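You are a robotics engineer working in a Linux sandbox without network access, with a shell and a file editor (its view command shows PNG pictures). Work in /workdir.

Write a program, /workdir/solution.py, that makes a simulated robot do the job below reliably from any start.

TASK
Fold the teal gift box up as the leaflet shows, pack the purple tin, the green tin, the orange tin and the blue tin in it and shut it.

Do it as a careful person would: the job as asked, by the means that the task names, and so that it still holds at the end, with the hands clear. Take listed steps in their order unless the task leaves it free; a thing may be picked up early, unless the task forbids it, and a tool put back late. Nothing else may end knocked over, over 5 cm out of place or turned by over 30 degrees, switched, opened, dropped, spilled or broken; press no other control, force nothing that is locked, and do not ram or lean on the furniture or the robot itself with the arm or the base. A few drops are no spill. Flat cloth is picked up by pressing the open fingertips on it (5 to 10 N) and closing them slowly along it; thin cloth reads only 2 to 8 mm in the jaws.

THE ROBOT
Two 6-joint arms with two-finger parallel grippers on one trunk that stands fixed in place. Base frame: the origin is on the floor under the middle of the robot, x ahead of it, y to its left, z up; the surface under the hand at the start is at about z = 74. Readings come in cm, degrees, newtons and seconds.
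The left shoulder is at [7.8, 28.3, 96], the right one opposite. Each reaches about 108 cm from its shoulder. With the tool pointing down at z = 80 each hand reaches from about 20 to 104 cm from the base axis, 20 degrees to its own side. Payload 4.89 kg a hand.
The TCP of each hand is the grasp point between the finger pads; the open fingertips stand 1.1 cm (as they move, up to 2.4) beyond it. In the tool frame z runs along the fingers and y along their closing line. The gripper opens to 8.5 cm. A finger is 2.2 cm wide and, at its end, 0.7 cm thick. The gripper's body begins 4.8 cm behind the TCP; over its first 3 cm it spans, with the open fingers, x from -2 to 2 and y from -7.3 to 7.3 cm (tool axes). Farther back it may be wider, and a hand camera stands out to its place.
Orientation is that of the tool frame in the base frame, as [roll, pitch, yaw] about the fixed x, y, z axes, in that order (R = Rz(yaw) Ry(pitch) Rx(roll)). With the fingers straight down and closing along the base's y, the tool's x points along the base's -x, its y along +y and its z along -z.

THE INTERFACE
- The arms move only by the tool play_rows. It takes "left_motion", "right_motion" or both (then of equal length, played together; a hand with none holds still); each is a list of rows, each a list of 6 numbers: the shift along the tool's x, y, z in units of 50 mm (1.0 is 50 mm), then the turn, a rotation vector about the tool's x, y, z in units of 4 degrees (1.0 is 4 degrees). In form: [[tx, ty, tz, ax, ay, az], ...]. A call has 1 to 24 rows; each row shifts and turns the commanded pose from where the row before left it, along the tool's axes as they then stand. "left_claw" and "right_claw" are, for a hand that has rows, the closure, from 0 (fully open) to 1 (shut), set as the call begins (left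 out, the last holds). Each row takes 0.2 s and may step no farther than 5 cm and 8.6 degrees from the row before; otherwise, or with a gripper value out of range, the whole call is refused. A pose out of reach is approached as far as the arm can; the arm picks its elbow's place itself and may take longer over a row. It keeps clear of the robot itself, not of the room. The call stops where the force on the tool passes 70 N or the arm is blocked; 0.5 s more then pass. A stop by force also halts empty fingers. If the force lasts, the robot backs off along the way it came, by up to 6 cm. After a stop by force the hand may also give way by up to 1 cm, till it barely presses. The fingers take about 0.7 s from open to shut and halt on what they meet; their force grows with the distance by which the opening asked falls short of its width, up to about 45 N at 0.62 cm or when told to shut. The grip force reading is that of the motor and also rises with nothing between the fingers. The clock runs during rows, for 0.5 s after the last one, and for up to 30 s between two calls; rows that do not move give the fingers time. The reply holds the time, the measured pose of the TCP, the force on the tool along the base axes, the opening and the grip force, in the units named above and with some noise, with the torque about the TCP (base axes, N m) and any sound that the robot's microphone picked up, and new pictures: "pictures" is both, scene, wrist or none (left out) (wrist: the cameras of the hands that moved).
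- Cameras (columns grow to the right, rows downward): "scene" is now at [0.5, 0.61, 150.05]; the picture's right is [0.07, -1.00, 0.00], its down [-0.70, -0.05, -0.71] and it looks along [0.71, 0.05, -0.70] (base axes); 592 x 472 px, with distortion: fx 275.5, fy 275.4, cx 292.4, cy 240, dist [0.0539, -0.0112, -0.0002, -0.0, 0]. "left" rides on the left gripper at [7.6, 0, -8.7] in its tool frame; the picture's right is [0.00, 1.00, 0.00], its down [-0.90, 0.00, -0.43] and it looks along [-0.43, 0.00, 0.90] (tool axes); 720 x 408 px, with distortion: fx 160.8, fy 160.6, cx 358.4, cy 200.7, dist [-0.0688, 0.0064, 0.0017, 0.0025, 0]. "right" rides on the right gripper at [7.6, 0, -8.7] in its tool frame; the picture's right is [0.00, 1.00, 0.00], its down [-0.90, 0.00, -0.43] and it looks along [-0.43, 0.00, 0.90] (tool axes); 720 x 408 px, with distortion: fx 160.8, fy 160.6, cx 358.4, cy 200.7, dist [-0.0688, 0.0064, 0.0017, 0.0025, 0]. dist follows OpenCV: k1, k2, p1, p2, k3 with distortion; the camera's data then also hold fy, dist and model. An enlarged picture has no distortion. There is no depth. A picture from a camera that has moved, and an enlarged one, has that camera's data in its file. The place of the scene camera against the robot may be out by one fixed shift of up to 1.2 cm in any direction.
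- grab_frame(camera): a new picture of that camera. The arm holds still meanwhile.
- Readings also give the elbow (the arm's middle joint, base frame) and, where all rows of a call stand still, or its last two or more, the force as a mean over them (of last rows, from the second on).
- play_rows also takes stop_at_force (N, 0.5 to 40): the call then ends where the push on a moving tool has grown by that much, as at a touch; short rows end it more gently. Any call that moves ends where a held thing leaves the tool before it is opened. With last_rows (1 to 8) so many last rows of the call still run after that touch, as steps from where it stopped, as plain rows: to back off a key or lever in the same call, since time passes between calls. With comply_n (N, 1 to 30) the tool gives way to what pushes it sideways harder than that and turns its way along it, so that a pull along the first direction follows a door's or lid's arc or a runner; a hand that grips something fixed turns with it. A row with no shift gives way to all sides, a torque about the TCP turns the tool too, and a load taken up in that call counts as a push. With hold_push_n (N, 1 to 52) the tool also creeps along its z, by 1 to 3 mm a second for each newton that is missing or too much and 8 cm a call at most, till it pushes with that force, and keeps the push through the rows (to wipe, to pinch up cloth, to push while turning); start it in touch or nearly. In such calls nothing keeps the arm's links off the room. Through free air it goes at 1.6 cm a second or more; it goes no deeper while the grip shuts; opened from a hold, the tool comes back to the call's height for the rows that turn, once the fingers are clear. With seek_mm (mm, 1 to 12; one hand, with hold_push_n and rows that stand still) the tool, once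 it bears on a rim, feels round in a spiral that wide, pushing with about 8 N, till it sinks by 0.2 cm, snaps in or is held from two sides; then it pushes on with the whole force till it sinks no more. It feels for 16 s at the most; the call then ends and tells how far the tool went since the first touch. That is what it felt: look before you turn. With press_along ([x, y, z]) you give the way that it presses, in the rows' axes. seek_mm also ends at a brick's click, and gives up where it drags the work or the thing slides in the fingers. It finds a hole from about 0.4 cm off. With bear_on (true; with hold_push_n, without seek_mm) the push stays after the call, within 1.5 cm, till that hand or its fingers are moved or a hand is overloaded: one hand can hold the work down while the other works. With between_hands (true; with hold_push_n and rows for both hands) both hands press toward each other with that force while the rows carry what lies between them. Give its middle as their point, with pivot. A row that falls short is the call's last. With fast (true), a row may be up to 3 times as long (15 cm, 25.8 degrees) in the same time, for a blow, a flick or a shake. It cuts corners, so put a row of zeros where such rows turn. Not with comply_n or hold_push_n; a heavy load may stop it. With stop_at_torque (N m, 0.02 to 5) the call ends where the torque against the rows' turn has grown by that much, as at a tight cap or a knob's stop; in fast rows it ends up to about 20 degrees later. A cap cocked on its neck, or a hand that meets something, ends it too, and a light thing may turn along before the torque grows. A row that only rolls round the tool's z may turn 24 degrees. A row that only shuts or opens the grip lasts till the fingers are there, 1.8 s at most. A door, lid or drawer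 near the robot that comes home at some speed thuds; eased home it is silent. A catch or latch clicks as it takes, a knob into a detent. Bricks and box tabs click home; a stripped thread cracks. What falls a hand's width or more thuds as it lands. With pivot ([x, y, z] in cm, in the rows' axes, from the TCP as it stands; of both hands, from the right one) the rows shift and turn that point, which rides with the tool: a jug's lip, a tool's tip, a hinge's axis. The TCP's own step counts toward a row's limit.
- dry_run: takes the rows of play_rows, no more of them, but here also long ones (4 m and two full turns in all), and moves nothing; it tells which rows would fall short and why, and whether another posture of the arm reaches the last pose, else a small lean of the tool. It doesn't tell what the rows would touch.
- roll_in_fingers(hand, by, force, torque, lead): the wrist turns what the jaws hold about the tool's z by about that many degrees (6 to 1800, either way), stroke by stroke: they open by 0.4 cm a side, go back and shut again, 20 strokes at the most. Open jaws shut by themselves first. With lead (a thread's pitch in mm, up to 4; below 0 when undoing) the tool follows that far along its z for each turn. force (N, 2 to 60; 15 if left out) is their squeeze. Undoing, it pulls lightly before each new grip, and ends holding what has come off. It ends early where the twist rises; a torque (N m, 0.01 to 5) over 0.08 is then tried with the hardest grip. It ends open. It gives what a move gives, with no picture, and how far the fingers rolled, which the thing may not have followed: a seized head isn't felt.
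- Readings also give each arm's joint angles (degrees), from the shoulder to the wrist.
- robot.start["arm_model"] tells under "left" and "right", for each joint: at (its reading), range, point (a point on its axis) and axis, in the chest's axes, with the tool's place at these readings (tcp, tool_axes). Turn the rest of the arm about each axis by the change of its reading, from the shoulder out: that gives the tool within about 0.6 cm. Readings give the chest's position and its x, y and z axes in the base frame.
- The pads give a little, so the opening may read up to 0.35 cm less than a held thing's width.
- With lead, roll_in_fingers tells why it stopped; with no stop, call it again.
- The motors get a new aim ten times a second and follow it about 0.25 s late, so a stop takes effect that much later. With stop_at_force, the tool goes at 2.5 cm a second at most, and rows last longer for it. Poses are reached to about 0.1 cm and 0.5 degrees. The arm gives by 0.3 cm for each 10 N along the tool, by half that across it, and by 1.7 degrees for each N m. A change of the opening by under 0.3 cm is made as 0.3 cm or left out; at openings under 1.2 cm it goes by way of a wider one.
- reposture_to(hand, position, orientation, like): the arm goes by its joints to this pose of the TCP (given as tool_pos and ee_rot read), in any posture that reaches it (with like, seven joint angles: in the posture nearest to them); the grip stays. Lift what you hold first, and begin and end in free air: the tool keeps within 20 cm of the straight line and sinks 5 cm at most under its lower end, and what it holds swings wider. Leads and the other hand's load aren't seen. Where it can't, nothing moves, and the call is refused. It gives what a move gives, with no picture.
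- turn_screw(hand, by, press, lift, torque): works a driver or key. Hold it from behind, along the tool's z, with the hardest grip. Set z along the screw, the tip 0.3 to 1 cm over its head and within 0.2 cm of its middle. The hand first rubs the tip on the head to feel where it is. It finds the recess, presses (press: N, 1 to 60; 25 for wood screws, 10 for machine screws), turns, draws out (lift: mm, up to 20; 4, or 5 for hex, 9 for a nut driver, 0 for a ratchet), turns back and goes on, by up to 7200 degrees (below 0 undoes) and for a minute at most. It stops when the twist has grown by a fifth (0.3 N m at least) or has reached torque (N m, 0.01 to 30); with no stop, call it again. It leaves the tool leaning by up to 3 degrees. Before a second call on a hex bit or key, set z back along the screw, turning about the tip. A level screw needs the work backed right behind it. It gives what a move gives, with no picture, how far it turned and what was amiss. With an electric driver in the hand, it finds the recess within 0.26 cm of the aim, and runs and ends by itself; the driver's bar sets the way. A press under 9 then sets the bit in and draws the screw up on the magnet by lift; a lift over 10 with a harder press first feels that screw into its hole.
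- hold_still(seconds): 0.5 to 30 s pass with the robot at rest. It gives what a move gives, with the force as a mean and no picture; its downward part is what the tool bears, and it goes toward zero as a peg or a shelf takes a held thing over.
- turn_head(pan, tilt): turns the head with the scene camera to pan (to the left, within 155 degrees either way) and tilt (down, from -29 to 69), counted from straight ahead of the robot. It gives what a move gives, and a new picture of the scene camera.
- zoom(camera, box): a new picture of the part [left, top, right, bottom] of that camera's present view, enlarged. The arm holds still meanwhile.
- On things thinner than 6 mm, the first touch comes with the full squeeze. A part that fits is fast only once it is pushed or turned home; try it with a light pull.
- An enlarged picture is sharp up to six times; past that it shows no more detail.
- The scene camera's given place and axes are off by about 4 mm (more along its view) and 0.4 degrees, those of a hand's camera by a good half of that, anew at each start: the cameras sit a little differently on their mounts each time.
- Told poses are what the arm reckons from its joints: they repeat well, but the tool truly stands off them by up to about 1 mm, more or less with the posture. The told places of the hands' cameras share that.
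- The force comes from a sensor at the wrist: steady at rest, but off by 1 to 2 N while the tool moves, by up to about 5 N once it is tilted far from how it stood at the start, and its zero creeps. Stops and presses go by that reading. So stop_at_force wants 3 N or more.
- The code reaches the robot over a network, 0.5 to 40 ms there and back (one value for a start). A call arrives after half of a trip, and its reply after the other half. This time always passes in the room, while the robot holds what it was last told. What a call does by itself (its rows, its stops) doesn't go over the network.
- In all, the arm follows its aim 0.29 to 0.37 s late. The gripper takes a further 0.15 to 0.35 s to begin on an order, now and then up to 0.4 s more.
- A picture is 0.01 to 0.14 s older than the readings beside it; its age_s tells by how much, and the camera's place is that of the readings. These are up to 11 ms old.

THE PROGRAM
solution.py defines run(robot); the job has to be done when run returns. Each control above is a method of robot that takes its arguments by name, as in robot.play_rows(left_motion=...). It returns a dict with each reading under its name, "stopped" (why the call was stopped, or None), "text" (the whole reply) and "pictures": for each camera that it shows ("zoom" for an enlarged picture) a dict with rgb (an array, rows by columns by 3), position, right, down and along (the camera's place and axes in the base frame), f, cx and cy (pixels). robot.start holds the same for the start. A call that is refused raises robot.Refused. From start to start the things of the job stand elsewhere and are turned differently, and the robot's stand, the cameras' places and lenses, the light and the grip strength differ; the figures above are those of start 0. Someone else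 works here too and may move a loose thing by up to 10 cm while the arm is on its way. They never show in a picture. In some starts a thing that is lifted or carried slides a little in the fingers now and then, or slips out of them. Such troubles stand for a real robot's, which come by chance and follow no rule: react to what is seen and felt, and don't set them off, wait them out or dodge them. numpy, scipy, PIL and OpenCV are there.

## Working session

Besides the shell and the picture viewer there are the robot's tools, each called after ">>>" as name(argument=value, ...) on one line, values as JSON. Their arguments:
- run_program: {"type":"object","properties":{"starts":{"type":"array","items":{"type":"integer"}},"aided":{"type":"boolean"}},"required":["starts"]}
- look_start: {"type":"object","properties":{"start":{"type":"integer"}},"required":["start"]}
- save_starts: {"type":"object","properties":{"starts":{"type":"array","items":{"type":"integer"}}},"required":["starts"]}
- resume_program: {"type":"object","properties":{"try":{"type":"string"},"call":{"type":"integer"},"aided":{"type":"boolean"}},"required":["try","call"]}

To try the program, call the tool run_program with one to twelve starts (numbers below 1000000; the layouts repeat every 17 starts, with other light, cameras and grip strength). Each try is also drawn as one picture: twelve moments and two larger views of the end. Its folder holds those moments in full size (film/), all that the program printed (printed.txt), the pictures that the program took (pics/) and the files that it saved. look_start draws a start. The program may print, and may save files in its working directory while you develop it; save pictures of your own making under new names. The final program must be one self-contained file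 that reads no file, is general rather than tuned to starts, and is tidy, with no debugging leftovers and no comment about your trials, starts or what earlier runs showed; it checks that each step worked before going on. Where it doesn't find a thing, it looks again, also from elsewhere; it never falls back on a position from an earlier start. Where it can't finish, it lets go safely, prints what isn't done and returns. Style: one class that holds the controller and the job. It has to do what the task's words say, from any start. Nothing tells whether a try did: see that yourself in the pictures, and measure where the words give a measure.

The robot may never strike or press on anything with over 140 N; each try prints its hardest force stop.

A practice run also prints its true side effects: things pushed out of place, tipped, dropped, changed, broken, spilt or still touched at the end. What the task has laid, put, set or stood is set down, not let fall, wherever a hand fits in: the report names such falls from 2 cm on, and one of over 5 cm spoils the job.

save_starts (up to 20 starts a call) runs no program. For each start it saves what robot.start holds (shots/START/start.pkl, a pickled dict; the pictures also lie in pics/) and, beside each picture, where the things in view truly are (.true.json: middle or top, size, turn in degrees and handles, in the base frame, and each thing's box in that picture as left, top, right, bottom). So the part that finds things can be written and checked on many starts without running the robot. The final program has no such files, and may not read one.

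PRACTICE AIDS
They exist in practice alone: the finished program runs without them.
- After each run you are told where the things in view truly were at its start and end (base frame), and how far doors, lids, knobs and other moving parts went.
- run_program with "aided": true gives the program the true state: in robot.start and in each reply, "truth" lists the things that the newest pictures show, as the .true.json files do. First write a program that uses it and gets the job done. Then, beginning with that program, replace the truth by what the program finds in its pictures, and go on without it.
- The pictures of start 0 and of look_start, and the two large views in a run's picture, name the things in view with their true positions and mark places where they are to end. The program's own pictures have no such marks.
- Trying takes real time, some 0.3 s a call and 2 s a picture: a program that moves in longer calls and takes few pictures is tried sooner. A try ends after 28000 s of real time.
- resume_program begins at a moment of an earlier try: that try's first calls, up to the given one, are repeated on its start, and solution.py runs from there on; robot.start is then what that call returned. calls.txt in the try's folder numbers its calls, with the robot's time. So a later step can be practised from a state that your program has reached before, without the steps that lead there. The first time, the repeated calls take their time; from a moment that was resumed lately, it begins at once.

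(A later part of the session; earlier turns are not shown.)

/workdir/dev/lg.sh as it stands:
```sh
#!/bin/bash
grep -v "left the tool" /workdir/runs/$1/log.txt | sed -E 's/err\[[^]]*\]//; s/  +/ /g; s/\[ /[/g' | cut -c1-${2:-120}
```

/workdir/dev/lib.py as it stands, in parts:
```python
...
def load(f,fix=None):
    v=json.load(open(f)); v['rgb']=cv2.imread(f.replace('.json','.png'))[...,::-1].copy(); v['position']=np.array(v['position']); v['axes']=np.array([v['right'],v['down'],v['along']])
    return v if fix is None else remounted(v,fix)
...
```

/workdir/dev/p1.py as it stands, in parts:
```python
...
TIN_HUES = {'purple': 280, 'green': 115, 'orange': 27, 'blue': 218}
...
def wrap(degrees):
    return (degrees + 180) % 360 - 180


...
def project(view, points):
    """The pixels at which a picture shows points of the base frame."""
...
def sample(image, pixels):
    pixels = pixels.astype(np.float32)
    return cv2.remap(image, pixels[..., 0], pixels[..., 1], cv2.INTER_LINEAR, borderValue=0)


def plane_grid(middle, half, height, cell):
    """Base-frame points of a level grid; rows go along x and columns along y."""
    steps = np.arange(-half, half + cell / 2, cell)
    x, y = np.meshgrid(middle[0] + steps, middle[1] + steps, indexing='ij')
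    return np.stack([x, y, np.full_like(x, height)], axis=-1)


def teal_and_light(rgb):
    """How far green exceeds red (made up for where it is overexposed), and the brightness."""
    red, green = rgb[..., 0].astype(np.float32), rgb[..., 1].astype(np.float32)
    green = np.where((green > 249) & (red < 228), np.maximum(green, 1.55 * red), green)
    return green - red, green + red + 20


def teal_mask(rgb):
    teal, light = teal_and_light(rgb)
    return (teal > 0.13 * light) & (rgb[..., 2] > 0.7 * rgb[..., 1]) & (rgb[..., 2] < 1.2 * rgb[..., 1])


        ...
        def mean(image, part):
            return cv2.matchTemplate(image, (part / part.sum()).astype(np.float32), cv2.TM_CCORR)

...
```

>>> run_program(starts=[38,40,43,45,46,47,48,49,50], aided=true)

```text
start 38: the program ran to its end; ended at 662 s after 313 calls; force stops 0; side effects: none; picture: runs/092_start38/film.png
truly, at the start (base frame, cm): teal gift box middle [77.3, -8.7, 74.1], turned -1.0 degrees; purple tin middle [77.5, -34.3, 75.1], turned -49.0 degrees; teal gift box inside top [77.3, -8.5, 74.3], turned -1.0 degrees; green tin middle [66.2, 30.1, 75.1], turned 141.0 degrees; orange tin middle [91.8, -32.4, 75.1], turned -51.0 degrees; blue tin middle [75.7, 42.9, 75.1], turned -109.0 degrees; teal gift box lid flap middle [78.0, 22.3, 74.1], turned to 0.0 degrees (shut 90.0, open 0.0); teal gift box left front ear middle [66.8, -19.5, 74.1], turned to -0.0 degrees (shut 90.0, open 0.0); teal gift box left lid wing middle [68.4, 12.9, 74.1], turned to 0.0 degrees (shut 90.0, open 0.0); teal gift box lid middle [77.8, 12.4, 74.1], turned to 0.0 degrees (shut 90.0, open 0.0); teal gift box inner wall middle [77.0, -24.5, 74.1], turned to 0.0 degrees (shut 90.0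, open 0.0); teal gift box wall top middle [77.0, -22.0, 74.1], turned to 0.0 degrees (shut 90.0, open 0.0); teal gift box front wall middle [77.1, -19.5, 74.1], turned to -0.0 degrees (shut 90.0, open 0.0); teal gift box right lid wing middle [87.1, 12.5, 74.1], turned to 0.0 degrees (shut 90.0, open 0.0); teal gift box left back ear middle [67.2, 2.3, 74.1], turned to 0.0 degrees (shut 90.0, open 0.0); teal gift box left side middle [67.0, -8.5, 74.1], turned to 0.0 degrees (shut 90.0, open 0.0)
truly, at the end (base frame, cm): teal gift box middle [71.7, -7.0, 74.1], turned -2.0 degrees; orange tin middle [68.9, -9.7, 75.4], turned -13.0 degrees; blue tin middle [69.1, -4.1, 75.4], turned -157.0 degrees
truly, parts that move: teal gift box lid flap turns from 90 (shut) to 0 (open) degrees: 0 at the start, 0 to 96.6 on the way, 82.6 at the end; teal gift box left front ear turns from 90 (shut) to 0 (open) degrees: -0 at the start, -13.5 to 160 on the way, 89.5 at the end; teal gift box left lid wing turns from 90 (shut) to 0 (open) degrees: 0 at the start, 0 to 158.5 on the way, 93.5 at the end; teal gift box lid turns from 90 (shut) to 0 (open) degrees: 0 at the start, -0.5 to 95.1 on the way, 95.1 at the end; teal gift box inner wall turns from 90 (shut) to 0 (open) degrees: 0 at the start, 0 to 109.3 on the way, 90.6 at the end; teal gift box wall top turns from 90 (shut) to 0 (open) degrees: 0 at the start, 0 to 92 on the way, 90 at the end; teal gift box front wall turns from 90 (shut) to 0 (open) degrees: -0 at the start, -0.2 to 92.9 on the way, 89.4 at the end; teal gift box right lid wing turns from 90 (shut) to 0 (open) degrees: 0 at the start, 0 to 162.8 on the way, 96.2 at the end
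The box is folded, packed and shut.
nS90 fS90 nFe90 fFe90 FW89 WT90 IW91 nBe89 fBe89 nW94 fW96 fl83 BW87 lid95

start 40: the program ran to its end; ended at 755 s after 349 calls; force stops 0; side effects: none; picture: runs/092_start40/film.png
truly, at the start (base frame, cm): teal gift box middle [75.9, -8.5, 74.1], turned -12.0 degrees; purple tin middle [87.0, -31.4, 75.1], turned 160.0 degrees; teal gift box inside top [75.9, -8.3, 74.3], turned -12.0 degrees; green tin middle [78.2, 30.9, 75.1], turned -116.0 degrees; orange tin middle [81.7, -48.0, 75.1], turned 165.0 degrees; blue tin middle [89.3, 31.8, 75.1], turned -173.0 degrees; teal gift box left lid wing middle [71.2, 14.4, 74.1], turned to 0.0 degrees (shut 90.0, open 0.0); teal gift box lid flap middle [82.4, 21.8, 74.1], turned to 0.0 degrees (shut 90.0, open 0.0); teal gift box inner wall middle [72.5, -23.9, 74.1], turned to 0.0 degrees (shut 90.0, open 0.0); teal gift box wall top middle [73.1, -21.5, 74.1], turned to 0.0 degrees (shut 90.0, open 0.0); teal gift box front wall middle [73.6, -19.1, 74.1], turned to -0.0 degrees (shut 90.0, open 0.0); teal gift box lid middle [80.3, 12.2, 74.1], turned to 0.0 degrees (shut 90.0, open 0.0); teal gift box left front ear middle [63.5, -17.1, 74.1], turned to -0.0 degrees (shut 90.0, open 0.0); teal gift box right front ear middle [83.6, -21.4, 74.1], turned to -0.0 degrees (shut 90.0, open 0.0); teal gift box left back ear middle [68.1, 4.2, 74.1], turned to 0.0 degrees (shut 90.0, open 0.0); teal gift box right lid wing middle [89.5, 10.5, 74.1], turned to 0.0 degrees (shut 90.0, open 0.0)
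truly, at the end (base frame, cm): teal gift box middle [76.8, -6.6, 74.1], turned -1.0 degrees; blue tin middle [73.6, -3.3, 75.4], turned 147.0 degrees
truly, parts that move: teal gift box left lid wing turns from 90 (shut) to 0 (open) degrees: 0 at the start, 0 to 157.8 on the way, 92.4 at the end; teal gift box lid flap turns from 90 (shut) to 0 (open) degrees: 0 at the start, 0 to 97.1 on the way, 84.4 at the end; teal gift box inner wall turns from 90 (shut) to 0 (open) degrees: 0 at the start, 0 to 109.1 on the way, 89 at the end; teal gift box wall top turns from 90 (shut) to 0 (open) degrees: 0 at the start, 0 to 97.6 on the way, 90.1 at the end; teal gift box front wall turns from 90 (shut) to 0 (open) degrees: -0 at the start, -0.2 to 92.6 on the way, 89.3 at the end; teal gift box lid turns from 90 (shut) to 0 (open) degrees: 0 at the start, -0.6 to 95.1 on the way, 95.1 at the end; teal gift box left front ear turns from 90 (shut) to 0 (open) degrees: -0 at the start, -13.5 to 163.4 on the way, 89.5 at the end; teal gift box right front ear turns from 90 (shut) to 0 (open) degrees: -0 at the start, -15 to 159.2 on the way, 89.5 at the end
The box is folded, packed and shut.
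nS90 fS90 nFe90 fFe90 FW89 WT90 IW89 nBe89 fBe85 nW92 fW94 fl84 BW87 lid95

start 43: the program ran to its end; ended at 702 s after 324 calls; force stops 0; side effects: none; picture: runs/092_start43/film.png
truly, at the start (base frame, cm): teal gift box middle [73.8, 3.3, 74.1], turned 172.0 degrees; purple tin middle [80.6, -37.0, 75.1], turned 118.0 degrees; teal gift box inside top [73.8, 3.1, 74.3], turned 172.0 degrees; green tin middle [77.3, 30.3, 75.1], turned -110.0 degrees; orange tin middle [68.4, -39.8, 75.1], turned 86.0 degrees; blue tin middle [95.5, 27.4, 75.1], turned -130.0 degrees; teal gift box right lid wing middle [61.6, -16.6, 74.1], turned to 0.0 degrees (shut 90.0, open 0.0); teal gift box lid flap middle [69.5, -27.4, 74.1], turned to 0.0 degrees (shut 90.0, open 0.0); teal gift box lid middle [70.9, -17.6, 74.1], turned to 0.0 degrees (shut 90.0, open 0.0); teal gift box right back ear middle [62.1, -6.0, 74.1], turned to 0.0 degrees (shut 90.0, open 0.0); teal gift box right front ear middle [65.1, 15.6, 74.1], turned to -0.0 degrees (shut 90.0, open 0.0); teal gift box back wall middle [72.3, -7.4, 74.1], turned to -0.0 degrees (shut 90.0, open 0.0); teal gift box left lid wing middle [80.1, -19.2, 74.1], turned to 0.0 degrees (shut 90.0, open 0.0); teal gift box wall top middle [75.6, 16.5, 74.1], turned to -0.0 degrees (shut 90.0, open 0.0); teal gift box inner wall middle [76.0, 18.9, 74.1], turned to 0.0 degrees (shut 90.0, open 0.0); teal gift box front wall middle [75.3, 14.0, 74.1], turned to -0.0 degrees (shut 90.0, open 0.0)
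truly, at the end (base frame, cm): teal gift box middle [71.4, 7.3, 74.1], turned -178.0 degrees; purple tin middle [74.9, 3.9, 75.4], turned 71.0 degrees; teal gift box inside top [71.4, 7.1, 74.3], turned -178.0 degrees; green tin middle [74.5, 10.5, 75.4], turned -54.0 degrees; orange tin middle [68.4, 4.0, 75.4], turned 139.0 degrees; blue tin middle [68.2, 10.1, 75.4], turned -164.0 degrees
truly, parts that move: teal gift box right lid wing turns from 90 (shut) to 0 (open) degrees: 0 at the start, 0 to 156.3 on the way, 91.6 at the end; teal gift box lid flap turns from 90 (shut) to 0 (open) degrees: 0 at the start, 0 to 97.4 on the way, 84.5 at the end; teal gift box lid turns from 90 (shut) to 0 (open) degrees: 0 at the start, -0.5 to 95.1 on the way, 95.1 at the end; teal gift box right back ear turns from 90 (shut) to 0 (open) degrees: 0 at the start, -14.4 to 149.6 on the way, 89.4 at the end; teal gift box right front ear turns from 90 (shut) to 0 (open) degrees: -0 at the start, -14.5 to 161.9 on the way, 89.5 at the end; teal gift box back wall turns from 90 (shut) to 0 (open) degrees: -0 at the start, -0.3 to 87.2 on the way, 87.2 at the end; teal gift box left lid wing turns from 90 (shut) to 0 (open) degrees: 0 at the start, 0 to 159.2 on the way, 94.1 at the end; teal gift box wall top turns from 90 (shut) to 0 (open) degrees: -0 at the start, -0 to 92 on the way, 89.1 at the end
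The box is folded, packed and shut.
nS90 fS90 nFe90 fFe90 FW89 WT89 IW90 nBe89 fBe85 nW92 fW94 fl84 BW87 lid95

start 45: the program ran to its end; ended at 721 s after 341 calls; force stops 0; side effects: none; picture: runs/092_start45/film.png
truly, at the start (base frame, cm): teal gift box middle [78.5, -9.0, 74.1], turned 14.0 degrees; purple tin middle [81.8, -32.9, 75.1], turned 172.0 degrees; teal gift box inside top [78.4, -8.9, 74.3], turned 14.0 degrees; green tin middle [71.9, 29.6, 75.1], turned 26.0 degrees; orange tin middle [73.7, -35.8, 75.1], turned 120.0 degrees; blue tin middle [88.8, 32.5, 75.1], turned 161.0 degrees; teal gift box left front ear middle [71.2, -22.3, 74.1], turned to -0.0 degrees (shut 90.0, open 0.0); teal gift box left lid wing middle [64.1, 9.4, 74.1], turned to 0.0 degrees (shut 90.0, open 0.0); teal gift box left side middle [68.5, -11.6, 74.1], turned to 0.0 degrees (shut 90.0, open 0.0); teal gift box lid flap middle [70.7, 21.0, 74.1], turned to 0.0 degrees (shut 90.0, open 0.0); teal gift box lid middle [73.2, 11.4, 74.1], turned to 0.0 degrees (shut 90.0, open 0.0); teal gift box left back ear middle [65.8, -1.2, 74.1], turned to 0.0 degrees (shut 90.0, open 0.0); teal gift box front wall middle [81.2, -19.5, 74.1], turned to -0.0 degrees (shut 90.0, open 0.0); teal gift box wall top middle [81.8, -21.9, 74.1], turned to 0.0 degrees (shut 90.0, open 0.0); teal gift box inner wall middle [82.4, -24.3, 74.1], turned to 0.0 degrees (shut 90.0, open 0.0); teal gift box back wall middle [75.8, 1.5, 74.1], turned to -0.0 degrees (shut 90.0, open 0.0)
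truly, at the end (base frame, cm): teal gift box middle [76.1, -7.0, 74.1], turned 2.0 degrees; purple tin middle [79.7, -10.4, 75.4], turned 122.0 degrees; blue tin middle [72.5, -3.5, 75.4], turned 125.0 degrees
truly, parts that move: teal gift box left front ear turns from 90 (shut) to 0 (open) degrees: -0 at the start, -20.9 to 162.1 on the way, 89.5 at the end; teal gift box left lid wing turns from 90 (shut) to 0 (open) degrees: 0 at the start, 0 to 158.1 on the way, 92.3 at the end; teal gift box left side turns from 90 (shut) to 0 (open) degrees: 0 at the start, 0 to 143.4 on the way, 89.5 at the end; teal gift box lid flap turns from 90 (shut) to 0 (open) degrees: 0 at the start, 0 to 96 on the way, 84.4 at the end; teal gift box lid turns from 90 (shut) to 0 (open) degrees: 0 at the start, -0.6 to 94.9 on the way, 94.9 at the end; teal gift box left back ear turns from 90 (shut) to 0 (open) degrees: 0 at the start, -20.9 to 148.8 on the way, 89.4 at the end; teal gift box front wall turns from 90 (shut) to 0 (open) degrees: -0 at the start, -0.2 to 91.8 on the way, 89.3 at the end; teal gift box wall top turns from 90 (shut) to 0 (open) degrees: 0 at the start, 0 to 93.8 on the way, 89.3 at the end
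The box is folded, packed and shut.
nS90 fS90 nFe90 fFe90 FW89 WT89 IW90 nBe89 fBe85 nW92 fW95 fl84 BW87 lid95

start 46: the program ran to its end; ended at 737 s after 350 calls; force stops 0; side effects: none; picture: runs/092_start46/film.png
truly, at the start (base frame, cm): teal gift box middle [76.9, -22.6, 74.1], turned -2.0 degrees; purple tin middle [64.5, -40.5, 75.1], turned 178.0 degrees; teal gift box inside top [76.9, -22.4, 74.3], turned -2.0 degrees; green tin middle [85.1, 28.3, 75.1], turned -171.0 degrees; orange tin middle [88.0, -47.3, 75.1], turned 124.0 degrees; blue tin middle [68.3, 15.5, 75.1], turned -41.0 degrees; teal gift box left front ear middle [66.3, -33.3, 74.1], turned to -0.0 degrees (shut 90.0, open 0.0); teal gift box inner wall middle [76.5, -38.4, 74.1], turned to 0.0 degrees (shut 90.0, open 0.0); teal gift box wall top middle [76.5, -35.9, 74.1], turned to -0.0 degrees (shut 90.0, open 0.0); teal gift box front wall middle [76.6, -33.4, 74.1], turned to -0.0 degrees (shut 90.0, open 0.0); teal gift box left side middle [66.6, -22.3, 74.1], turned to 0.0 degrees (shut 90.0, open 0.0); teal gift box right front ear middle [86.9, -34.0, 74.1], turned to -0.0 degrees (shut 90.0, open 0.0); teal gift box left lid wing middle [68.2, -0.9, 74.1], turned to 0.0 degrees (shut 90.0, open 0.0); teal gift box right side middle [87.2, -22.9, 74.1], turned to 0.0 degrees (shut 90.0, open 0.0); teal gift box lid flap middle [77.9, 8.4, 74.1], turned to 0.0 degrees (shut 90.0, open 0.0); teal gift box left back ear middle [67.0, -11.5, 74.1], turned to 0.0 degrees (shut 90.0, open 0.0)
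truly, at the end (base frame, cm): teal gift box middle [76.6, -6.9, 74.1], turned -3.0 degrees; purple tin middle [79.5, -10.1, 75.4], turned 129.0 degrees; orange tin middle [73.3, -9.9, 75.4], turned 169.0 degrees; blue tin middle [73.8, -3.6, 75.4], turned -65.0 degrees
truly, parts that move: teal gift box left front ear turns from 90 (shut) to 0 (open) degrees: -0 at the start, -21 to 159.7 on the way, 89.5 at the end; teal gift box inner wall turns from 90 (shut) to 0 (open) degrees: 0 at the start, 0 to 109.2 on the way, 89.9 at the end; teal gift box wall top turns from 90 (shut) to 0 (open) degrees: -0 at the start, -0 to 97.8 on the way, 90.7 at the end; teal gift box front wall turns from 90 (shut) to 0 (open) degrees: -0 at the start, -0.2 to 92.4 on the way, 89.4 at the end; teal gift box left side turns from 90 (shut) to 0 (open) degrees: 0 at the start, 0 to 143.5 on the way, 89.5 at the end; teal gift box right front ear turns from 90 (shut) to 0 (open) degrees: -0 at the start, -14.8 to 159.7 on the way, 89.5 at the end; teal gift box left lid wing turns from 90 (shut) to 0 (open) degrees: 0 at the start, 0 to 157.5 on the way, 92.4 at the end; teal gift box right side turns from 90 (shut) to 0 (open) degrees: 0 at the start, 0 to 141.4 on the way, 89.5 at the end
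The box is folded, packed and shut.
nS90 fS90 nFe90 fFe90 FW89 WT91 IW90 nBe89 fBe86 nW92 fW96 fl83 BW87 lid95

start 47: the program ran to its end; ended at 728 s after 344 calls; force stops 0; side effects: none; picture: runs/092_start47/film.png
truly, at the start (base frame, cm): teal gift box middle [75.9, 4.2, 74.1], turned -13.0 degrees; purple tin middle [68.2, -19.3, 75.1], turned 40.0 degrees; teal gift box inside top [76.0, 4.4, 74.3], turned -13.0 degrees; green tin middle [84.0, 48.2, 75.1], turned 36.0 degrees; orange tin middle [76.5, -24.8, 75.1], turned 121.0 degrees; blue tin middle [71.9, 40.9, 75.1], turned -109.0 degrees; teal gift box left lid wing middle [71.6, 27.2, 74.1], turned to 0.0 degrees (shut 90.0, open 0.0); teal gift box left back ear middle [68.3, 17.0, 74.1], turned to 0.0 degrees (shut 90.0, open 0.0); teal gift box left front ear middle [63.4, -4.2, 74.1], turned to -0.0 degrees (shut 90.0, open 0.0); teal gift box lid middle [80.6, 24.8, 74.1], turned to 0.0 degrees (shut 90.0, open 0.0); teal gift box inner wall middle [72.4, -11.1, 74.1], turned to 0.0 degrees (shut 90.0, open 0.0); teal gift box left side middle [65.9, 6.5, 74.1], turned to 0.0 degrees (shut 90.0, open 0.0); teal gift box back wall middle [78.3, 14.8, 74.1], turned to -0.0 degrees (shut 90.0, open 0.0); teal gift box wall top middle [72.9, -8.8, 74.1], turned to 0.0 degrees (shut 90.0, open 0.0); teal gift box lid flap middle [82.8, 34.4, 74.1], turned to 0.0 degrees (shut 90.0, open 0.0); teal gift box front wall middle [73.5, -6.3, 74.1], turned to -0.0 degrees (shut 90.0, open 0.0)
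truly, at the end (base frame, cm): teal gift box middle [71.7, -7.2, 74.1], turned 1.0 degrees; teal gift box inside top [71.7, -7.0, 74.3], turned 1.0 degrees; orange tin middle [68.3, -10.5, 75.4], turned 102.0 degrees; blue tin middle [68.7, -3.8, 75.4], turned -152.0 degrees
truly, parts that move: teal gift box left lid wing turns from 90 (shut) to 0 (open) degrees: 0 at the start, 0 to 160.1 on the way, 93.9 at the end; teal gift box left back ear turns from 90 (shut) to 0 (open) degrees: 0 at the start, -15 to 148.6 on the way, 89.4 at the end; teal gift box left front ear turns from 90 (shut) to 0 (open) degrees: -0 at the start, -15 to 159.5 on the way, 89.5 at the end; teal gift box lid turns from 90 (shut) to 0 (open) degrees: 0 at the start, -0.7 to 95.1 on the way, 95.1 at the end; teal gift box inner wall turns from 90 (shut) to 0 (open) degrees: 0 at the start, 0 to 108.8 on the way, 88.5 at the end; teal gift box left side turns from 90 (shut) to 0 (open) degrees: 0 at the start, 0 to 141.5 on the way, 89.6 at the end; teal gift box back wall turns from 90 (shut) to 0 (open) degrees: -0 at the start, -0.3 to 90.6 on the way, 87.2 at the end; teal gift box wall top turns from 90 (shut) to 0 (open) degrees: 0 at the start, 0 to 97.5 on the way, 92.1 at the end
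The box is folded, packed and shut.
nS90 fS90 nFe90 fFe90 FW89 WT92 IW88 nBe89 fBe89 nW94 fW96 fl83 BW87 lid95

start 48: the program ran to its end; ended at 645 s after 294 calls; force stops 0; side effects: none; picture: runs/092_start48/film.png
truly, at the start (base frame, cm): teal gift box middle [75.7, 4.3, 74.1], turned 177.0 degrees; purple tin middle [92.6, -24.7, 75.1], turned -34.0 degrees; teal gift box inside top [75.7, 4.2, 74.3], turned 177.0 degrees; green tin middle [82.5, 43.5, 75.1], turned -1.0 degrees; orange tin middle [67.3, -34.9, 75.1], turned 80.0 degrees; blue tin middle [69.4, 31.9, 75.1], turned -151.0 degrees; teal gift box right lid wing middle [65.4, -16.6, 74.1], turned to 0.0 degrees (shut 90.0, open 0.0); teal gift box right back ear middle [64.9, -5.9, 74.1], turned to 0.0 degrees (shut 90.0, open 0.0); teal gift box lid middle [74.7, -16.8, 74.1], turned to 0.0 degrees (shut 90.0, open 0.0); teal gift box lid flap middle [74.3, -26.6, 74.1], turned to 0.0 degrees (shut 90.0, open 0.0); teal gift box back wall middle [75.2, -6.5, 74.1], turned to -0.0 degrees (shut 90.0, open 0.0); teal gift box right front ear middle [66.0, 15.8, 74.1], turned to -0.0 degrees (shut 90.0, open 0.0); teal gift box right side middle [65.4, 4.8, 74.1], turned to 0.0 degrees (shut 90.0, open 0.0); teal gift box inner wall middle [76.5, 20.1, 74.1], turned to 0.0 degrees (shut 90.0, open 0.0); teal gift box left lid wing middle [84.1, -17.5, 74.1], turned to 0.0 degrees (shut 90.0, open 0.0); teal gift box wall top middle [76.3, 17.6, 74.1], turned to -0.0 degrees (shut 90.0, open 0.0)
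truly, at the end (base frame, cm): teal gift box middle [71.2, 7.3, 74.1], turned -180.0 degrees; purple tin middle [74.3, 4.1, 75.4], turned -89.0 degrees; teal gift box inside top [71.2, 7.1, 74.3], turned -180.0 degrees; green tin middle [74.1, 10.3, 75.4], turned 43.0 degrees; orange tin middle [67.9, 4.0, 75.4], turned 120.0 degrees; blue tin middle [67.8, 10.4, 75.4], turned 172.0 degrees
truly, parts that move: teal gift box right lid wing turns from 90 (shut) to 0 (open) degrees: 0 at the start, 0 to 161.5 on the way, 94.9 at the end; teal gift box right back ear turns from 90 (shut) to 0 (open) degrees: 0 at the start, -11.8 to 151.8 on the way, 89.4 at the end; teal gift box lid turns from 90 (shut) to 0 (open) degrees: 0 at the start, -0.5 to 95.1 on the way, 95.1 at the end; teal gift box lid flap turns from 90 (shut) to 0 (open) degrees: 0 at the start, 0 to 97.1 on the way, 82.6 at the end; teal gift box back wall turns from 90 (shut) to 0 (open) degrees: -0 at the start, -0.3 to 90.6 on the way, 87.2 at the end; teal gift box right front ear turns from 90 (shut) to 0 (open) degrees: -0 at the start, -11.8 to 159.8 on the way, 89.5 at the end; teal gift box right side turns from 90 (shut) to 0 (open) degrees: 0 at the start, 0 to 140 on the way, 89.6 at the end; teal gift box inner wall turns from 90 (shut) to 0 (open) degrees: 0 at the start, 0 to 108.6 on the way, 89.4 at the end
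The box is folded, packed and shut.
nS90 fS90 nFe90 fFe90 FW89 WT91 IW89 nBe89 fBe89 nW95 fW96 fl83 BW87 lid95

start 49: the program ran to its end; ended at 705 s after 342 calls; force stops 0; side effects: none; picture: runs/092_start49/film.png
truly, at the start (base frame, cm): teal gift box middle [71.6, -4.7, 74.1], turned 37.0 degrees; purple tin middle [64.9, -29.1, 75.1], turned 61.0 degrees; teal gift box inside top [71.5, -4.6, 74.3], turned 37.0 degrees; green tin middle [91.0, 31.1, 75.1], turned 63.0 degrees; orange tin middle [85.3, -32.2, 75.1], turned -41.0 degrees; blue tin middle [74.9, 23.5, 75.1], turned 157.0 degrees; teal gift box left front ear middle [69.9, -19.7, 74.1], turned to -0.0 degrees (shut 90.0, open 0.0); teal gift box right lid wing middle [66.3, 18.0, 74.1], turned to 0.0 degrees (shut 90.0, open 0.0); teal gift box lid flap middle [53.1, 20.1, 74.1], turned to 0.0 degrees (shut 90.0, open 0.0); teal gift box lid middle [59.0, 12.2, 74.1], turned to -0.0 degrees (shut 90.0, open 0.0); teal gift box left side middle [63.3, -10.9, 74.1], turned to 0.0 degrees (shut 90.0, open 0.0); teal gift box wall top middle [79.5, -15.4, 74.1], turned to -0.0 degrees (shut 90.0, open 0.0); teal gift box front wall middle [78.1, -13.4, 74.1], turned to -0.0 degrees (shut 90.0, open 0.0); teal gift box inner wall middle [81.0, -17.3, 74.1], turned to 0.0 degrees (shut 90.0, open 0.0); teal gift box right back ear middle [73.4, 10.1, 74.1], turned to 0.0 degrees (shut 90.0, open 0.0); teal gift box back wall middle [65.1, 4.0, 74.1], turned to -0.0 degrees (shut 90.0, open 0.0)
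truly, at the end (base frame, cm): teal gift box middle [70.8, -7.1, 74.1], turned -1.0 degrees; teal gift box inside top [70.8, -6.9, 74.3], turned -1.0 degrees; blue tin middle [67.5, -3.7, 75.4], turned 125.0 degrees
truly, parts that move: teal gift box left front ear turns from 90 (shut) to 0 (open) degrees: -0 at the start, -13.7 to 162.1 on the way, 89.5 at the end; teal gift box right lid wing turns from 90 (shut) to 0 (open) degrees: 0 at the start, 0 to 162.4 on the way, 96.1 at the end; teal gift box lid flap turns from 90 (shut) to 0 (open) degrees: 0 at the start, 0 to 98 on the way, 82.6 at the end; teal gift box lid turns from 90 (shut) to 0 (open) degrees: -0 at the start, -0.6 to 95.1 on the way, 95.1 at the end; teal gift box left side turns from 90 (shut) to 0 (open) degrees: 0 at the start, 0 to 140.9 on the way, 89.6 at the end; teal gift box wall top turns from 90 (shut) to 0 (open) degrees: -0 at the start, -0 to 97.9 on the way, 92.2 at the end; teal gift box front wall turns from 90 (shut) to 0 (open) degrees: -0 at the start, -0.2 to 93 on the way, 89.4 at the end; teal gift box inner wall turns from 90 (shut) to 0 (open) degrees: 0 at the start, 0 to 109.9 on the way, 88.4 at the end
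The box is folded, packed and shut.
nS90 fS90 nFe90 fFe90 FW89 WT92 IW88 nBe89 fBe89 nW94 fW96 fl83 BW87 lid95

start 50: the program ran to its end; ended at 888 s after 426 calls; force stops 0; side effects: none; picture: runs/092_start50/film.png
truly, at the start (base frame, cm): teal gift box middle [72.5, 7.2, 74.1], turned 86.0 degrees; purple tin middle [65.1, -11.7, 75.1], turned 47.0 degrees; teal gift box inside top [72.4, 7.2, 74.3], turned 86.0 degrees; green tin middle [89.9, 27.4, 75.1], turned 61.0 degrees; orange tin middle [57.3, -17.6, 75.1], turned 119.0 degrees; blue tin middle [104.9, 23.8, 75.1], turned 132.0 degrees; teal gift box right back ear middle [62.6, 18.3, 74.1], turned to 0.0 degrees (shut 90.0, open 0.0); teal gift box right side middle [73.3, 17.5, 74.1], turned to 0.0 degrees (shut 90.0, open 0.0); teal gift box right lid wing middle [51.9, 18.2, 74.1], turned to 0.0 degrees (shut 90.0, open 0.0); teal gift box left back ear middle [61.0, -2.2, 74.1], turned to 0.0 degrees (shut 90.0, open 0.0); teal gift box back wall middle [61.7, 8.0, 74.1], turned to -0.0 degrees (shut 90.0, open 0.0); teal gift box left side middle [71.7, -3.1, 74.1], turned to 0.0 degrees (shut 90.0, open 0.0); teal gift box lid middle [51.5, 8.9, 74.1], turned to -0.0 degrees (shut 90.0, open 0.0); teal gift box left lid wing middle [50.5, -0.5, 74.1], turned to 0.0 degrees (shut 90.0, open 0.0); teal gift box right front ear middle [84.3, 16.6, 74.1], turned to -0.0 degrees (shut 90.0, open 0.0); teal gift box left front ear middle [82.7, -3.9, 74.1], turned to -0.0 degrees (shut 90.0, open 0.0)
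truly, at the end (base frame, cm): teal gift box middle [65.2, 6.9, 74.1], turned 134.0 degrees; purple tin middle [65.1, 2.3, 75.4], turned -71.0 degrees; teal gift box inside top [65.1, 6.8, 74.3], turned 134.0 degrees; green tin middle [69.7, 6.7, 75.4], turned 70.0 degrees; orange tin middle [60.5, 6.9, 75.4], turned 96.0 degrees; blue tin middle [65.2, 11.4, 75.4], turned 54.0 degrees
truly, parts that move: teal gift box right back ear turns from 90 (shut) to 0 (open) degrees: 0 at the start, -11.9 to 150.1 on the way, 89.4 at the end; teal gift box right side turns from 90 (shut) to 0 (open) degrees: 0 at the start, 0 to 140.1 on the way, 89.6 at the end; teal gift box right lid wing turns from 90 (shut) to 0 (open) degrees: 0 at the start, 0 to 163.2 on the way, 95.9 at the end; teal gift box left back ear turns from 90 (shut) to 0 (open) degrees: 0 at the start, -19.4 to 148.1 on the way, 89.4 at the end; teal gift box back wall turns from 90 (shut) to 0 (open) degrees: -0 at the start, -0.3 to 90.6 on the way, 87.2 at the end; teal gift box left side turns from 90 (shut) to 0 (open) degrees: 0 at the start, 0 to 142.9 on the way, 89.5 at the end; teal gift box lid turns from 90 (shut) to 0 (open) degrees: -0 at the start, -0.8 to 95.1 on the way, 95.1 at the end; teal gift box left lid wing turns from 90 (shut) to 0 (open) degrees: 0 at the start, 0 to 165.4 on the way, 97.9 at the end
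The box is folded, packed and shut.
nS90 fS90 nFe90 fFe90 FW89 WT91 IW89 nBe89 fBe89 nW96 fW98 fl83 BW87 lid95
```

```bash
cd /workdir/dev; for s in 38 40 43 45 46 47 48 49 50; do echo == $s; ./lg.sh 092_start$s 130 | grep -E "TROUBLE|FAIL|STOP|out of reach|None|drawn|tip \[.* [45]\.[0-9]+\] F \[.* [34][0-9]\." | cut -c1-125; done; cat ../runs/09[12]*/log.txt | grep -c "crack felt"; cat ../runs/09[12]*/log.txt | grep -oP 'look.* s\K0\.\d+' | sort | head -5 | xargs; grep -h -i "force\|hardest" ../runs/092_start50/*.txt | head -3 | cut -c1-200
```

```text
== 38
[114 235s] r tip [0.14 -8.83 4.48] F [-6.27 -6.42 35.40] w0.00 nS90 fS90 nFe90 fFe90 FW71 WT92 IW18
== 40
[83 158s] crack FAIL F [0.20 0.10 0.60]
[122 261s] r tip [0.15 -8.60 4.53] F [-6.01 0.32 32.29] w0.00 nS90 fS90 nFe96 fFe95 FW87 WT91 IW12
== 43
[113 242s] l tip [0.04 -8.78 4.48] F [-6.31 -5.91 34.03] w0.00 nS90 fS90 nFe93 fFe91 FW72 WT92 IW18
[270 588s] pick orange [68.22 -40.05] None None
== 45
[127 260s] r tip [0.17 -8.67 4.52] F [-5.78 -0.41 32.20] w0.00 nS90 fS90 nFe91 fFe90 FW84 WT94 IW15
[268 574s] pick green [73.20 35.42] None None
== 46
[152 304s] r tip [0.10 -8.57 4.54] F [-5.41 -2.65 33.68] w0.00 nS90 fS90 nFe90 fFe90 FW83 WT93 IW15
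== 47
[144 294s] r tip [0.18 -8.53 4.58] F [-7.58 -1.12 37.38] w0.00 nS90 fS90 nFe90 fFe91 FW84 WT93 IW17
== 48
[93 209s] l tip [0.12 -8.56 4.53] F [-6.66 -1.63 34.24] w0.00 nS90 fS90 nFe89 fFe90 FW80 WT93 IW14
== 49
[141 280s] r tip [0.14 -8.58 4.53] F [-6.27 -1.27 36.37] w0.00 nS90 fS90 nFe91 fFe90 FW84 WT94 IW15
== 50
[132 242s] crack FAIL F [0.22 0.21 0.20]
[140 261s] crack FAIL F [0.08 0.49 0.00]
[179 363s] l tip [0.11 -8.80 4.57] F [-5.69 0.03 36.49] w0.00 nS90 fS90 nFe89 fFe89 FW83 WT94 IW14
102
0.71 0.74 0.74 0.74 0.76
```

```bash
cd /workdir/dev; ./lg.sh 092_start50 130 | sed -n '/\[11[0-9] /,/\[15[0-9] /p' | cut -c1-130 | head -24; echo; ./lg.sh 092_start40 130 | grep -B3 -A5 "crack FAIL"; ./lg.sh 092_start43 130 | grep -B2 -A4 "pick orange.*None";  ./lg.sh 092_start45 130 | grep -B2 -A4 "pick green.*None"
```

```text
[110 188s] look [64.38 7.03 223.76] s0.86 
[115 202s] crack felt -0.07 F [12.03 -1.19 4.45]
[122 222s] held 8 F [6.61 0.75 8.14] fS143 fFe-20 fBe-19
[126 227s] look [64.39 7.18 224.07] s0.80 fS85/85
[132 242s] crack FAIL F [0.22 0.21 0.20]
[134 246s] look [64.52 7.06 223.69] s0.79 nS1/0
[140 261s] crack FAIL F [0.08 0.49 0.00]
[142 265s] look [64.66 6.95 223.39] s0.78 nS0/0
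[147 279s] crack felt -0.19 F [-15.19 -0.46 6.17]
[152 296s] held 8 F [-6.94 0.98 6.45] nS140 fS85 nFe-12 fFe-7 nBe-12 fBe-7

[65 115s] crack felt -0.08 F [12.05 -0.46 5.26]
[71 134s] held 8 F [10.02 -0.64 4.98] fS142 fFe-15 fBe-15
[75 140s] look [75.77 -6.89 88.78] s0.79 fS86/84
[83 158s] crack FAIL F [0.20 0.10 0.60]
[85 162s] look [76.17 -6.85 89.48] s0.78 nS0/0
[90 176s] crack felt -0.15 F [-13.35 -1.50 4.86]
[96 195s] held 8 F [-5.48 -0.76 8.01] nS141 fS84 nFe-14 fFe-1 nBe-14 fBe-1
[100 201s] look [76.39 -6.81 89.56] s0.82 nS81/84
[103 212s] held 3 F [0.17 0.23 1.02] nS84 fS80 nFe-0 fFe159 nBe-1
[258 568s] look [71.36 7.35 272.52] s0.90 
[265 574s] examine orange (array([-5.22, 47.22, 0.00]), array([0.00, 0.00, 1.00])) err [-0.18 -0.25 0.14]
[270 588s] pick orange [68.22 -40.05] None None
[271 588s] look [71.36 7.35 272.51] s0.89 
[272 588s] tin orange [71.54 -47.58] true [71.4, -47.6, 75.1]
[278 594s] examine orange (array([-2.55, 55.10, 0.00]), array([0.00, 0.00, 1.00])) err [-0.17 -0.20 0.14]
[282 603s] pick orange [71.23 -47.80] ('right', np.float64(15.0)) 4.61
[256 553s] look [76.00 -7.08 91.31] s0.90 
[263 560s] examine green (array([-1.82, 42.55, 0.00]), array([0.00, 0.00, 1.00])) err [0.30 0.42 0.09]
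[268 574s] pick green [73.20 35.42] None None
[269 574s] look [76.00 -7.08 91.31] s0.90 
[270 574s] tin green [68.40 39.10] true [68.4, 39.1, 75.1]
[276 580s] examine green (array([-6.35, 46.76, 0.00]), array([0.00, 0.00, 1.00])) err [0.19 0.43 0.09]
[280 589s] pick green [68.59 39.53] ('left', np.float64(15.0)) 4.56
```

>>> save_starts(starts=[200,201,202,203,204,205,206,207,208,209,210,211,212,213,214,215,216,217,218,219])

```text
shots/200: start.pkl, pics/000_scene.true.json, pics/000_right.true.json, pics/000_left.true.json
shots/201: start.pkl, pics/000_scene.true.json, pics/000_right.true.json, pics/000_left.true.json
shots/202: start.pkl, pics/000_scene.true.json, pics/000_right.true.json, pics/000_left.true.json
shots/203: start.pkl, pics/000_scene.true.json, pics/000_right.true.json, pics/000_left.true.json
shots/204: start.pkl, pics/000_scene.true.json, pics/000_right.true.json, pics/000_left.true.json
shots/205: start.pkl, pics/000_scene.true.json, pics/000_right.true.json, pics/000_left.true.json
shots/206: start.pkl, pics/000_scene.true.json, pics/000_right.true.json, pics/000_left.true.json
shots/207: start.pkl, pics/000_scene.true.json, pics/000_right.true.json, pics/000_left.true.json
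shots/208: start.pkl, pics/000_scene.true.json, pics/000_right.true.json, pics/000_left.true.json
shots/209: start.pkl, pics/000_scene.true.json, pics/000_right.true.json, pics/000_left.true.json
shots/210: start.pkl, pics/000_scene.true.json, pics/000_right.true.json, pics/000_left.true.json
shots/211: start.pkl, pics/000_scene.true.json, pics/000_right.true.json, pics/000_left.true.json
shots/212: start.pkl, pics/000_scene.true.json, pics/000_right.true.json, pics/000_left.true.json
shots/213: start.pkl, pics/000_scene.true.json, pics/000_right.true.json, pics/000_left.true.json
shots/214: start.pkl, pics/000_scene.true.json, pics/000_right.true.json, pics/000_left.true.json
shots/215: start.pkl, pics/000_scene.true.json, pics/000_right.true.json, pics/000_left.true.json
shots/216: start.pkl, pics/000_scene.true.json, pics/000_right.true.json, pics/000_left.true.json
shots/217: start.pkl, pics/000_scene.true.json, pics/000_right.true.json, pics/000_left.true.json
shots/218: start.pkl, pics/000_scene.true.json, pics/000_right.true.json, pics/000_left.true.json
shots/219: start.pkl, pics/000_scene.true.json, pics/000_right.true.json, pics/000_left.true.json
```

>>> save_starts(starts=[220,221,222,223,224,225,226,227,228,229,230,231,232,233,234,235,236,237,238,239])

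```text
shots/220: start.pkl, pics/000_scene.true.json, pics/000_right.true.json, pics/000_left.true.json
shots/221: start.pkl, pics/000_scene.true.json, pics/000_right.true.json, pics/000_left.true.json
shots/222: start.pkl, pics/000_scene.true.json, pics/000_right.true.json, pics/000_left.true.json
shots/223: start.pkl, pics/000_scene.true.json, pics/000_right.true.json, pics/000_left.true.json
shots/224: start.pkl, pics/000_scene.true.json, pics/000_right.true.json, pics/000_left.true.json
shots/225: start.pkl, pics/000_scene.true.json, pics/000_right.true.json, pics/000_left.true.json
shots/226: start.pkl, pics/000_scene.true.json, pics/000_right.true.json, pics/000_left.true.json
shots/227: start.pkl, pics/000_scene.true.json, pics/000_right.true.json, pics/000_left.true.json
shots/228: start.pkl, pics/000_scene.true.json, pics/000_right.true.json, pics/000_left.true.json
shots/229: start.pkl, pics/000_scene.true.json, pics/000_right.true.json, pics/000_left.true.json
shots/230: start.pkl, pics/000_scene.true.json, pics/000_right.true.json, pics/000_left.true.json
shots/231: start.pkl, pics/000_scene.true.json, pics/000_right.true.json, pics/000_left.true.json
shots/232: start.pkl, pics/000_scene.true.json, pics/000_right.true.json, pics/000_left.true.json
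shots/233: start.pkl, pics/000_scene.true.json, pics/000_right.true.json, pics/000_left.true.json
shots/234: start.pkl, pics/000_scene.true.json, pics/000_right.true.json, pics/000_left.true.json
shots/235: start.pkl, pics/000_scene.true.json, pics/000_right.true.json, pics/000_left.true.json
shots/236: start.pkl, pics/000_scene.true.json, pics/000_right.true.json, pics/000_left.true.json
shots/237: start.pkl, pics/000_scene.true.json, pics/000_right.true.json, pics/000_left.true.json
shots/238: start.pkl, pics/000_scene.true.json, pics/000_right.true.json, pics/000_left.true.json
shots/239: start.pkl, pics/000_scene.true.json, pics/000_right.true.json, pics/000_left.true.json
```

>>> save_starts(starts=[240,241,242,243,244,245,246,247,248,249,250,251,252,253,254,255,256,257,258,259])

```text
shots/240: start.pkl, pics/000_scene.true.json, pics/000_right.true.json, pics/000_left.true.json
shots/241: start.pkl, pics/000_scene.true.json, pics/000_right.true.json, pics/000_left.true.json
shots/242: start.pkl, pics/000_scene.true.json, pics/000_right.true.json, pics/000_left.true.json
shots/243: start.pkl, pics/000_scene.true.json, pics/000_right.true.json, pics/000_left.true.json
shots/244: start.pkl, pics/000_scene.true.json, pics/000_right.true.json, pics/000_left.true.json
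shots/245: start.pkl, pics/000_scene.true.json, pics/000_right.true.json, pics/000_left.true.json
shots/246: start.pkl, pics/000_scene.true.json, pics/000_right.true.json, pics/000_left.true.json
shots/247: start.pkl, pics/000_scene.true.json, pics/000_right.true.json, pics/000_left.true.json
shots/248: start.pkl, pics/000_scene.true.json, pics/000_right.true.json, pics/000_left.true.json
shots/249: start.pkl, pics/000_scene.true.json, pics/000_right.true.json, pics/000_left.true.json
shots/250: start.pkl, pics/000_scene.true.json, pics/000_right.true.json, pics/000_left.true.json
shots/251: start.pkl, pics/000_scene.true.json, pics/000_right.true.json, pics/000_left.true.json
shots/252: start.pkl, pics/000_scene.true.json, pics/000_right.true.json, pics/000_left.true.json
shots/253: start.pkl, pics/000_scene.true.json, pics/000_right.true.json, pics/000_left.true.json
shots/254: start.pkl, pics/000_scene.true.json, pics/000_right.true.json, pics/000_left.true.json
shots/255: start.pkl, pics/000_scene.true.json, pics/000_right.true.json, pics/000_left.true.json
shots/256: start.pkl, pics/000_scene.true.json, pics/000_right.true.json, pics/000_left.true.json
shots/257: start.pkl, pics/000_scene.true.json, pics/000_right.true.json, pics/000_left.true.json
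shots/258: start.pkl, pics/000_scene.true.json, pics/000_right.true.json, pics/000_left.true.json
shots/259: start.pkl, pics/000_scene.true.json, pics/000_right.true.json, pics/000_left.true.json
```

```bash
cd /workdir/dev; cat > c1.py <<'E'
import pickle,json,glob,sys
exec(open('p1.py').read())
rows=[]
for s in list(range(17))+list(range(200,260)):
    st=pickle.load(open(f'../shots/{s}/start.pkl','rb'))
    for cam,v in st['pictures'].items():
        v=dict(v); v['position']=np.array(v['position']); v['axes']=np.array([v['right'],v['down'],v['along']])
        T=json.load(open(f'../shots/{s}/pics/000_{cam}.true.json'))
        T=T if isinstance(T,list) else next(x for x in T.values() if isinstance(x,list))
        b=[t for t in T if t['name']=='teal gift box']
        if not b: continue
        c=np.array(b[0]['centre']); pts=plane_grid(c,7,74.27,.5)
        px=project(v,pts); rgb=sample(v['rgb'],px).reshape(-1,3)
        ok=(rgb[:,1].astype(int)-rgb[:,0]>12)
        if ok.mean()<.3: rows.append((s,cam,None)); continue
        m=np.median(rgb[ok],axis=0); t,l=teal_and_light(m[None]); 
        rows.append((s,cam,m,float(t[0]/l[0]),m[2]/m[1],teal_mask(rgb[ok]).mean()))
good=[r for r in rows if r[2] is not None]
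print(len(rows),len(good))
for k,name in((3,'purity'),(4,'b/g'),(5,'mask')):
    g=sorted(good,key=lambda r:r[k]); print(name,[(r[0],r[1][0],round(r[k],2)) for r in g[:6]],'...',[(r[0],r[1][0],round(r[k],2)) for r in g[-3:]])
g=sorted(good,key=lambda r:r[2][1]); print([(r[0],r[1][0],r[2].tolist()) for r in g[:4]+g[-6:]])
E
python3 c1.py
```

```text
231 231
purity [(258, 'r', 0.19), (255, 'r', 0.2), (207, 'r', 0.2), (12, 'l', 0.2), (211, 'r', 0.2), (224, 'r', 0.21)] ... [(217, 's', 0.33), (220, 'l', 0.33), (208, 's', 0.34)]
b/g [(233, 'l', np.float64(0.86)), (248, 's', np.float64(0.88)), (233, 's', np.float64(0.89)), (9, 's', np.float64(0.89)), (225, 's', np.float64(0.89)), (7, 'r', np.float64(0.9))] ... [(245, 'r', np.float64(1.05)), (231, 'l', np.float64(1.05)), (220, 'l', np.float64(1.05))]
mask [(225, 'l', np.float64(0.94)), (258, 'r', np.float64(0.95)), (259, 'r', np.float64(0.95)), (0, 'r', np.float64(0.95)), (214, 'r', np.float64(0.95)), (227, 'r', np.float64(0.95))] ... [(258, 's', np.float64(1.0)), (258, 'l', np.float64(1.0)), (259, 's', np.float64(1.0))]
[(227, 's', [46.0, 91.0, 89.0]), (225, 's', [54.0, 94.0, 84.0]), (200, 's', [54.0, 102.0, 96.0]), (7, 's', [54.0, 108.0, 99.0]), (224, 'r', [166.0, 255.0, 255.0]), (228, 'l', [155.5, 255.0, 254.0]), (236, 'r', [170.0, 255.0, 255.0]), (240, 'r', [158.0, 255.0, 251.0]), (248, 'r', [155.0, 255.0, 254.0]), (257, 'l', [178.0, 255.0, 255.0])]
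```

```bash
cd /workdir/dev; cat > c2.py <<'E'
import pickle,json,glob,sys
exec(open('p1.py').read())
rows={c:[] for c in TIN_HUES}; sc=[]
for s in list(range(17))+list(range(200,260)):
    st=pickle.load(open(f'../shots/{s}/start.pkl','rb'))
    for cam,v in st['pictures'].items():
        v=dict(v); v['position']=np.array(v['position']); v['axes']=np.array([v['right'],v['down'],v['along']])
        T=json.load(open(f'../shots/{s}/pics/000_{cam}.true.json'))
        T=T if isinstance(T,list) else next(x for x in T.values() if isinstance(x,list))
        for t in T:
            c=t['name'].split()[0]
            if c not in TIN_HUES or t['name']!=c+' tin': continue
            p=np.array(t['centre']); px=project(v,p); r=int(3*v['f']/np.linalg.norm(p-v['position']))+2
            x,y=px.round().astype(int)
            if min(x,y)<r or x+r>=v['rgb'].shape[1] or y+r>=v['rgb'].shape[0]: continue
            crop=v['rgb'][y-r:y+r+1,x-r:x+r+1]
            h,sa,va=cv2.cvtColor(crop.astype(np.float32)/255,cv2.COLOR_RGB2HSV).reshape(-1,3).T
            k=abs(wrap(h-TIN_HUES[c]))<45
            if c=='orange': k&=sa>np.sort(sa)[-12]
            if k.sum()<8: continue
            i=np.where(k)[0]; i=i[np.argsort(-sa[i])[:10]]
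            rows[c].append((s,cam[0],round(float(np.median(wrap(h[i]-TIN_HUES[c])))),round(float(np.median(sa[i])),2),round(float(np.median(va[i])),2)))
for c,R in rows.items():
  for cams in ('s','lr'):
    r=[x for x in R if x[1] in cams]; a=np.array([x[2:] for x in r])
    print(c,cams,len(r),'hue',np.percentile(a[:,0],[0,3,50,97,100]),'sat',np.percentile(a[:,1],[0,3,50]),'val',np.percentile(a[:,2],[0,50,100]),[x[0] for x in sorted(r,key=lambda x:x[3])[:4]],[x[0] for x in sorted(r,key=lambda x:-abs(x[2]))[:3]])
E
python3 c2.py
```

```text
purple s 74 hue [-13.   -10.81  22.5   41.    43.  ] sat [0.09   0.1528 0.41  ] val [0.07  0.185 0.71 ] [247, 224, 215, 209] [215, 248, 209]
purple lr 153 hue [-27.   -14.88   9.    41.    42.  ] sat [0.04 0.17 0.41] val [0.15 0.31 1.  ] [247, 258, 234, 205] [211, 258, 7]
green s 76 hue [-40.   -35.75 -20.    10.    45.  ] sat [0.1    0.3625 0.57  ] val [0.07 0.19 0.32] [10, 236, 231, 217] [236, 225, 250]
green lr 150 hue [-41.   -33.53 -15.    11.53  18.  ] sat [0.07   0.3547 0.54  ] val [0.08 0.35 0.73] [13, 214, 257, 208] [7, 207, 209]
orange s 76 hue [-11.    -9.75  -4.    -1.     1.  ] sat [0.23 0.62 0.81] val [0.15 0.29 0.46] [259, 217, 214, 244] [200, 244, 239]
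orange lr 153 hue [-9. -7. -3. -1.  2.] sat [0.27   0.5512 0.81  ] val [0.17 0.45 0.83] [0, 225, 220, 16] [214, 15, 12]
blue s 76 hue [-2.    1.25  7.5  19.   34.  ] sat [0.19   0.2325 0.45  ] val [0.11  0.245 0.49 ] [248, 13, 249, 207] [243, 225, 219]
blue lr 150 hue [-5.    0.    4.   14.53 26.  ] sat [0.12 0.19 0.52] val [0.17 0.44 0.77] [257, 209, 6, 12] [6, 12, 224]
```

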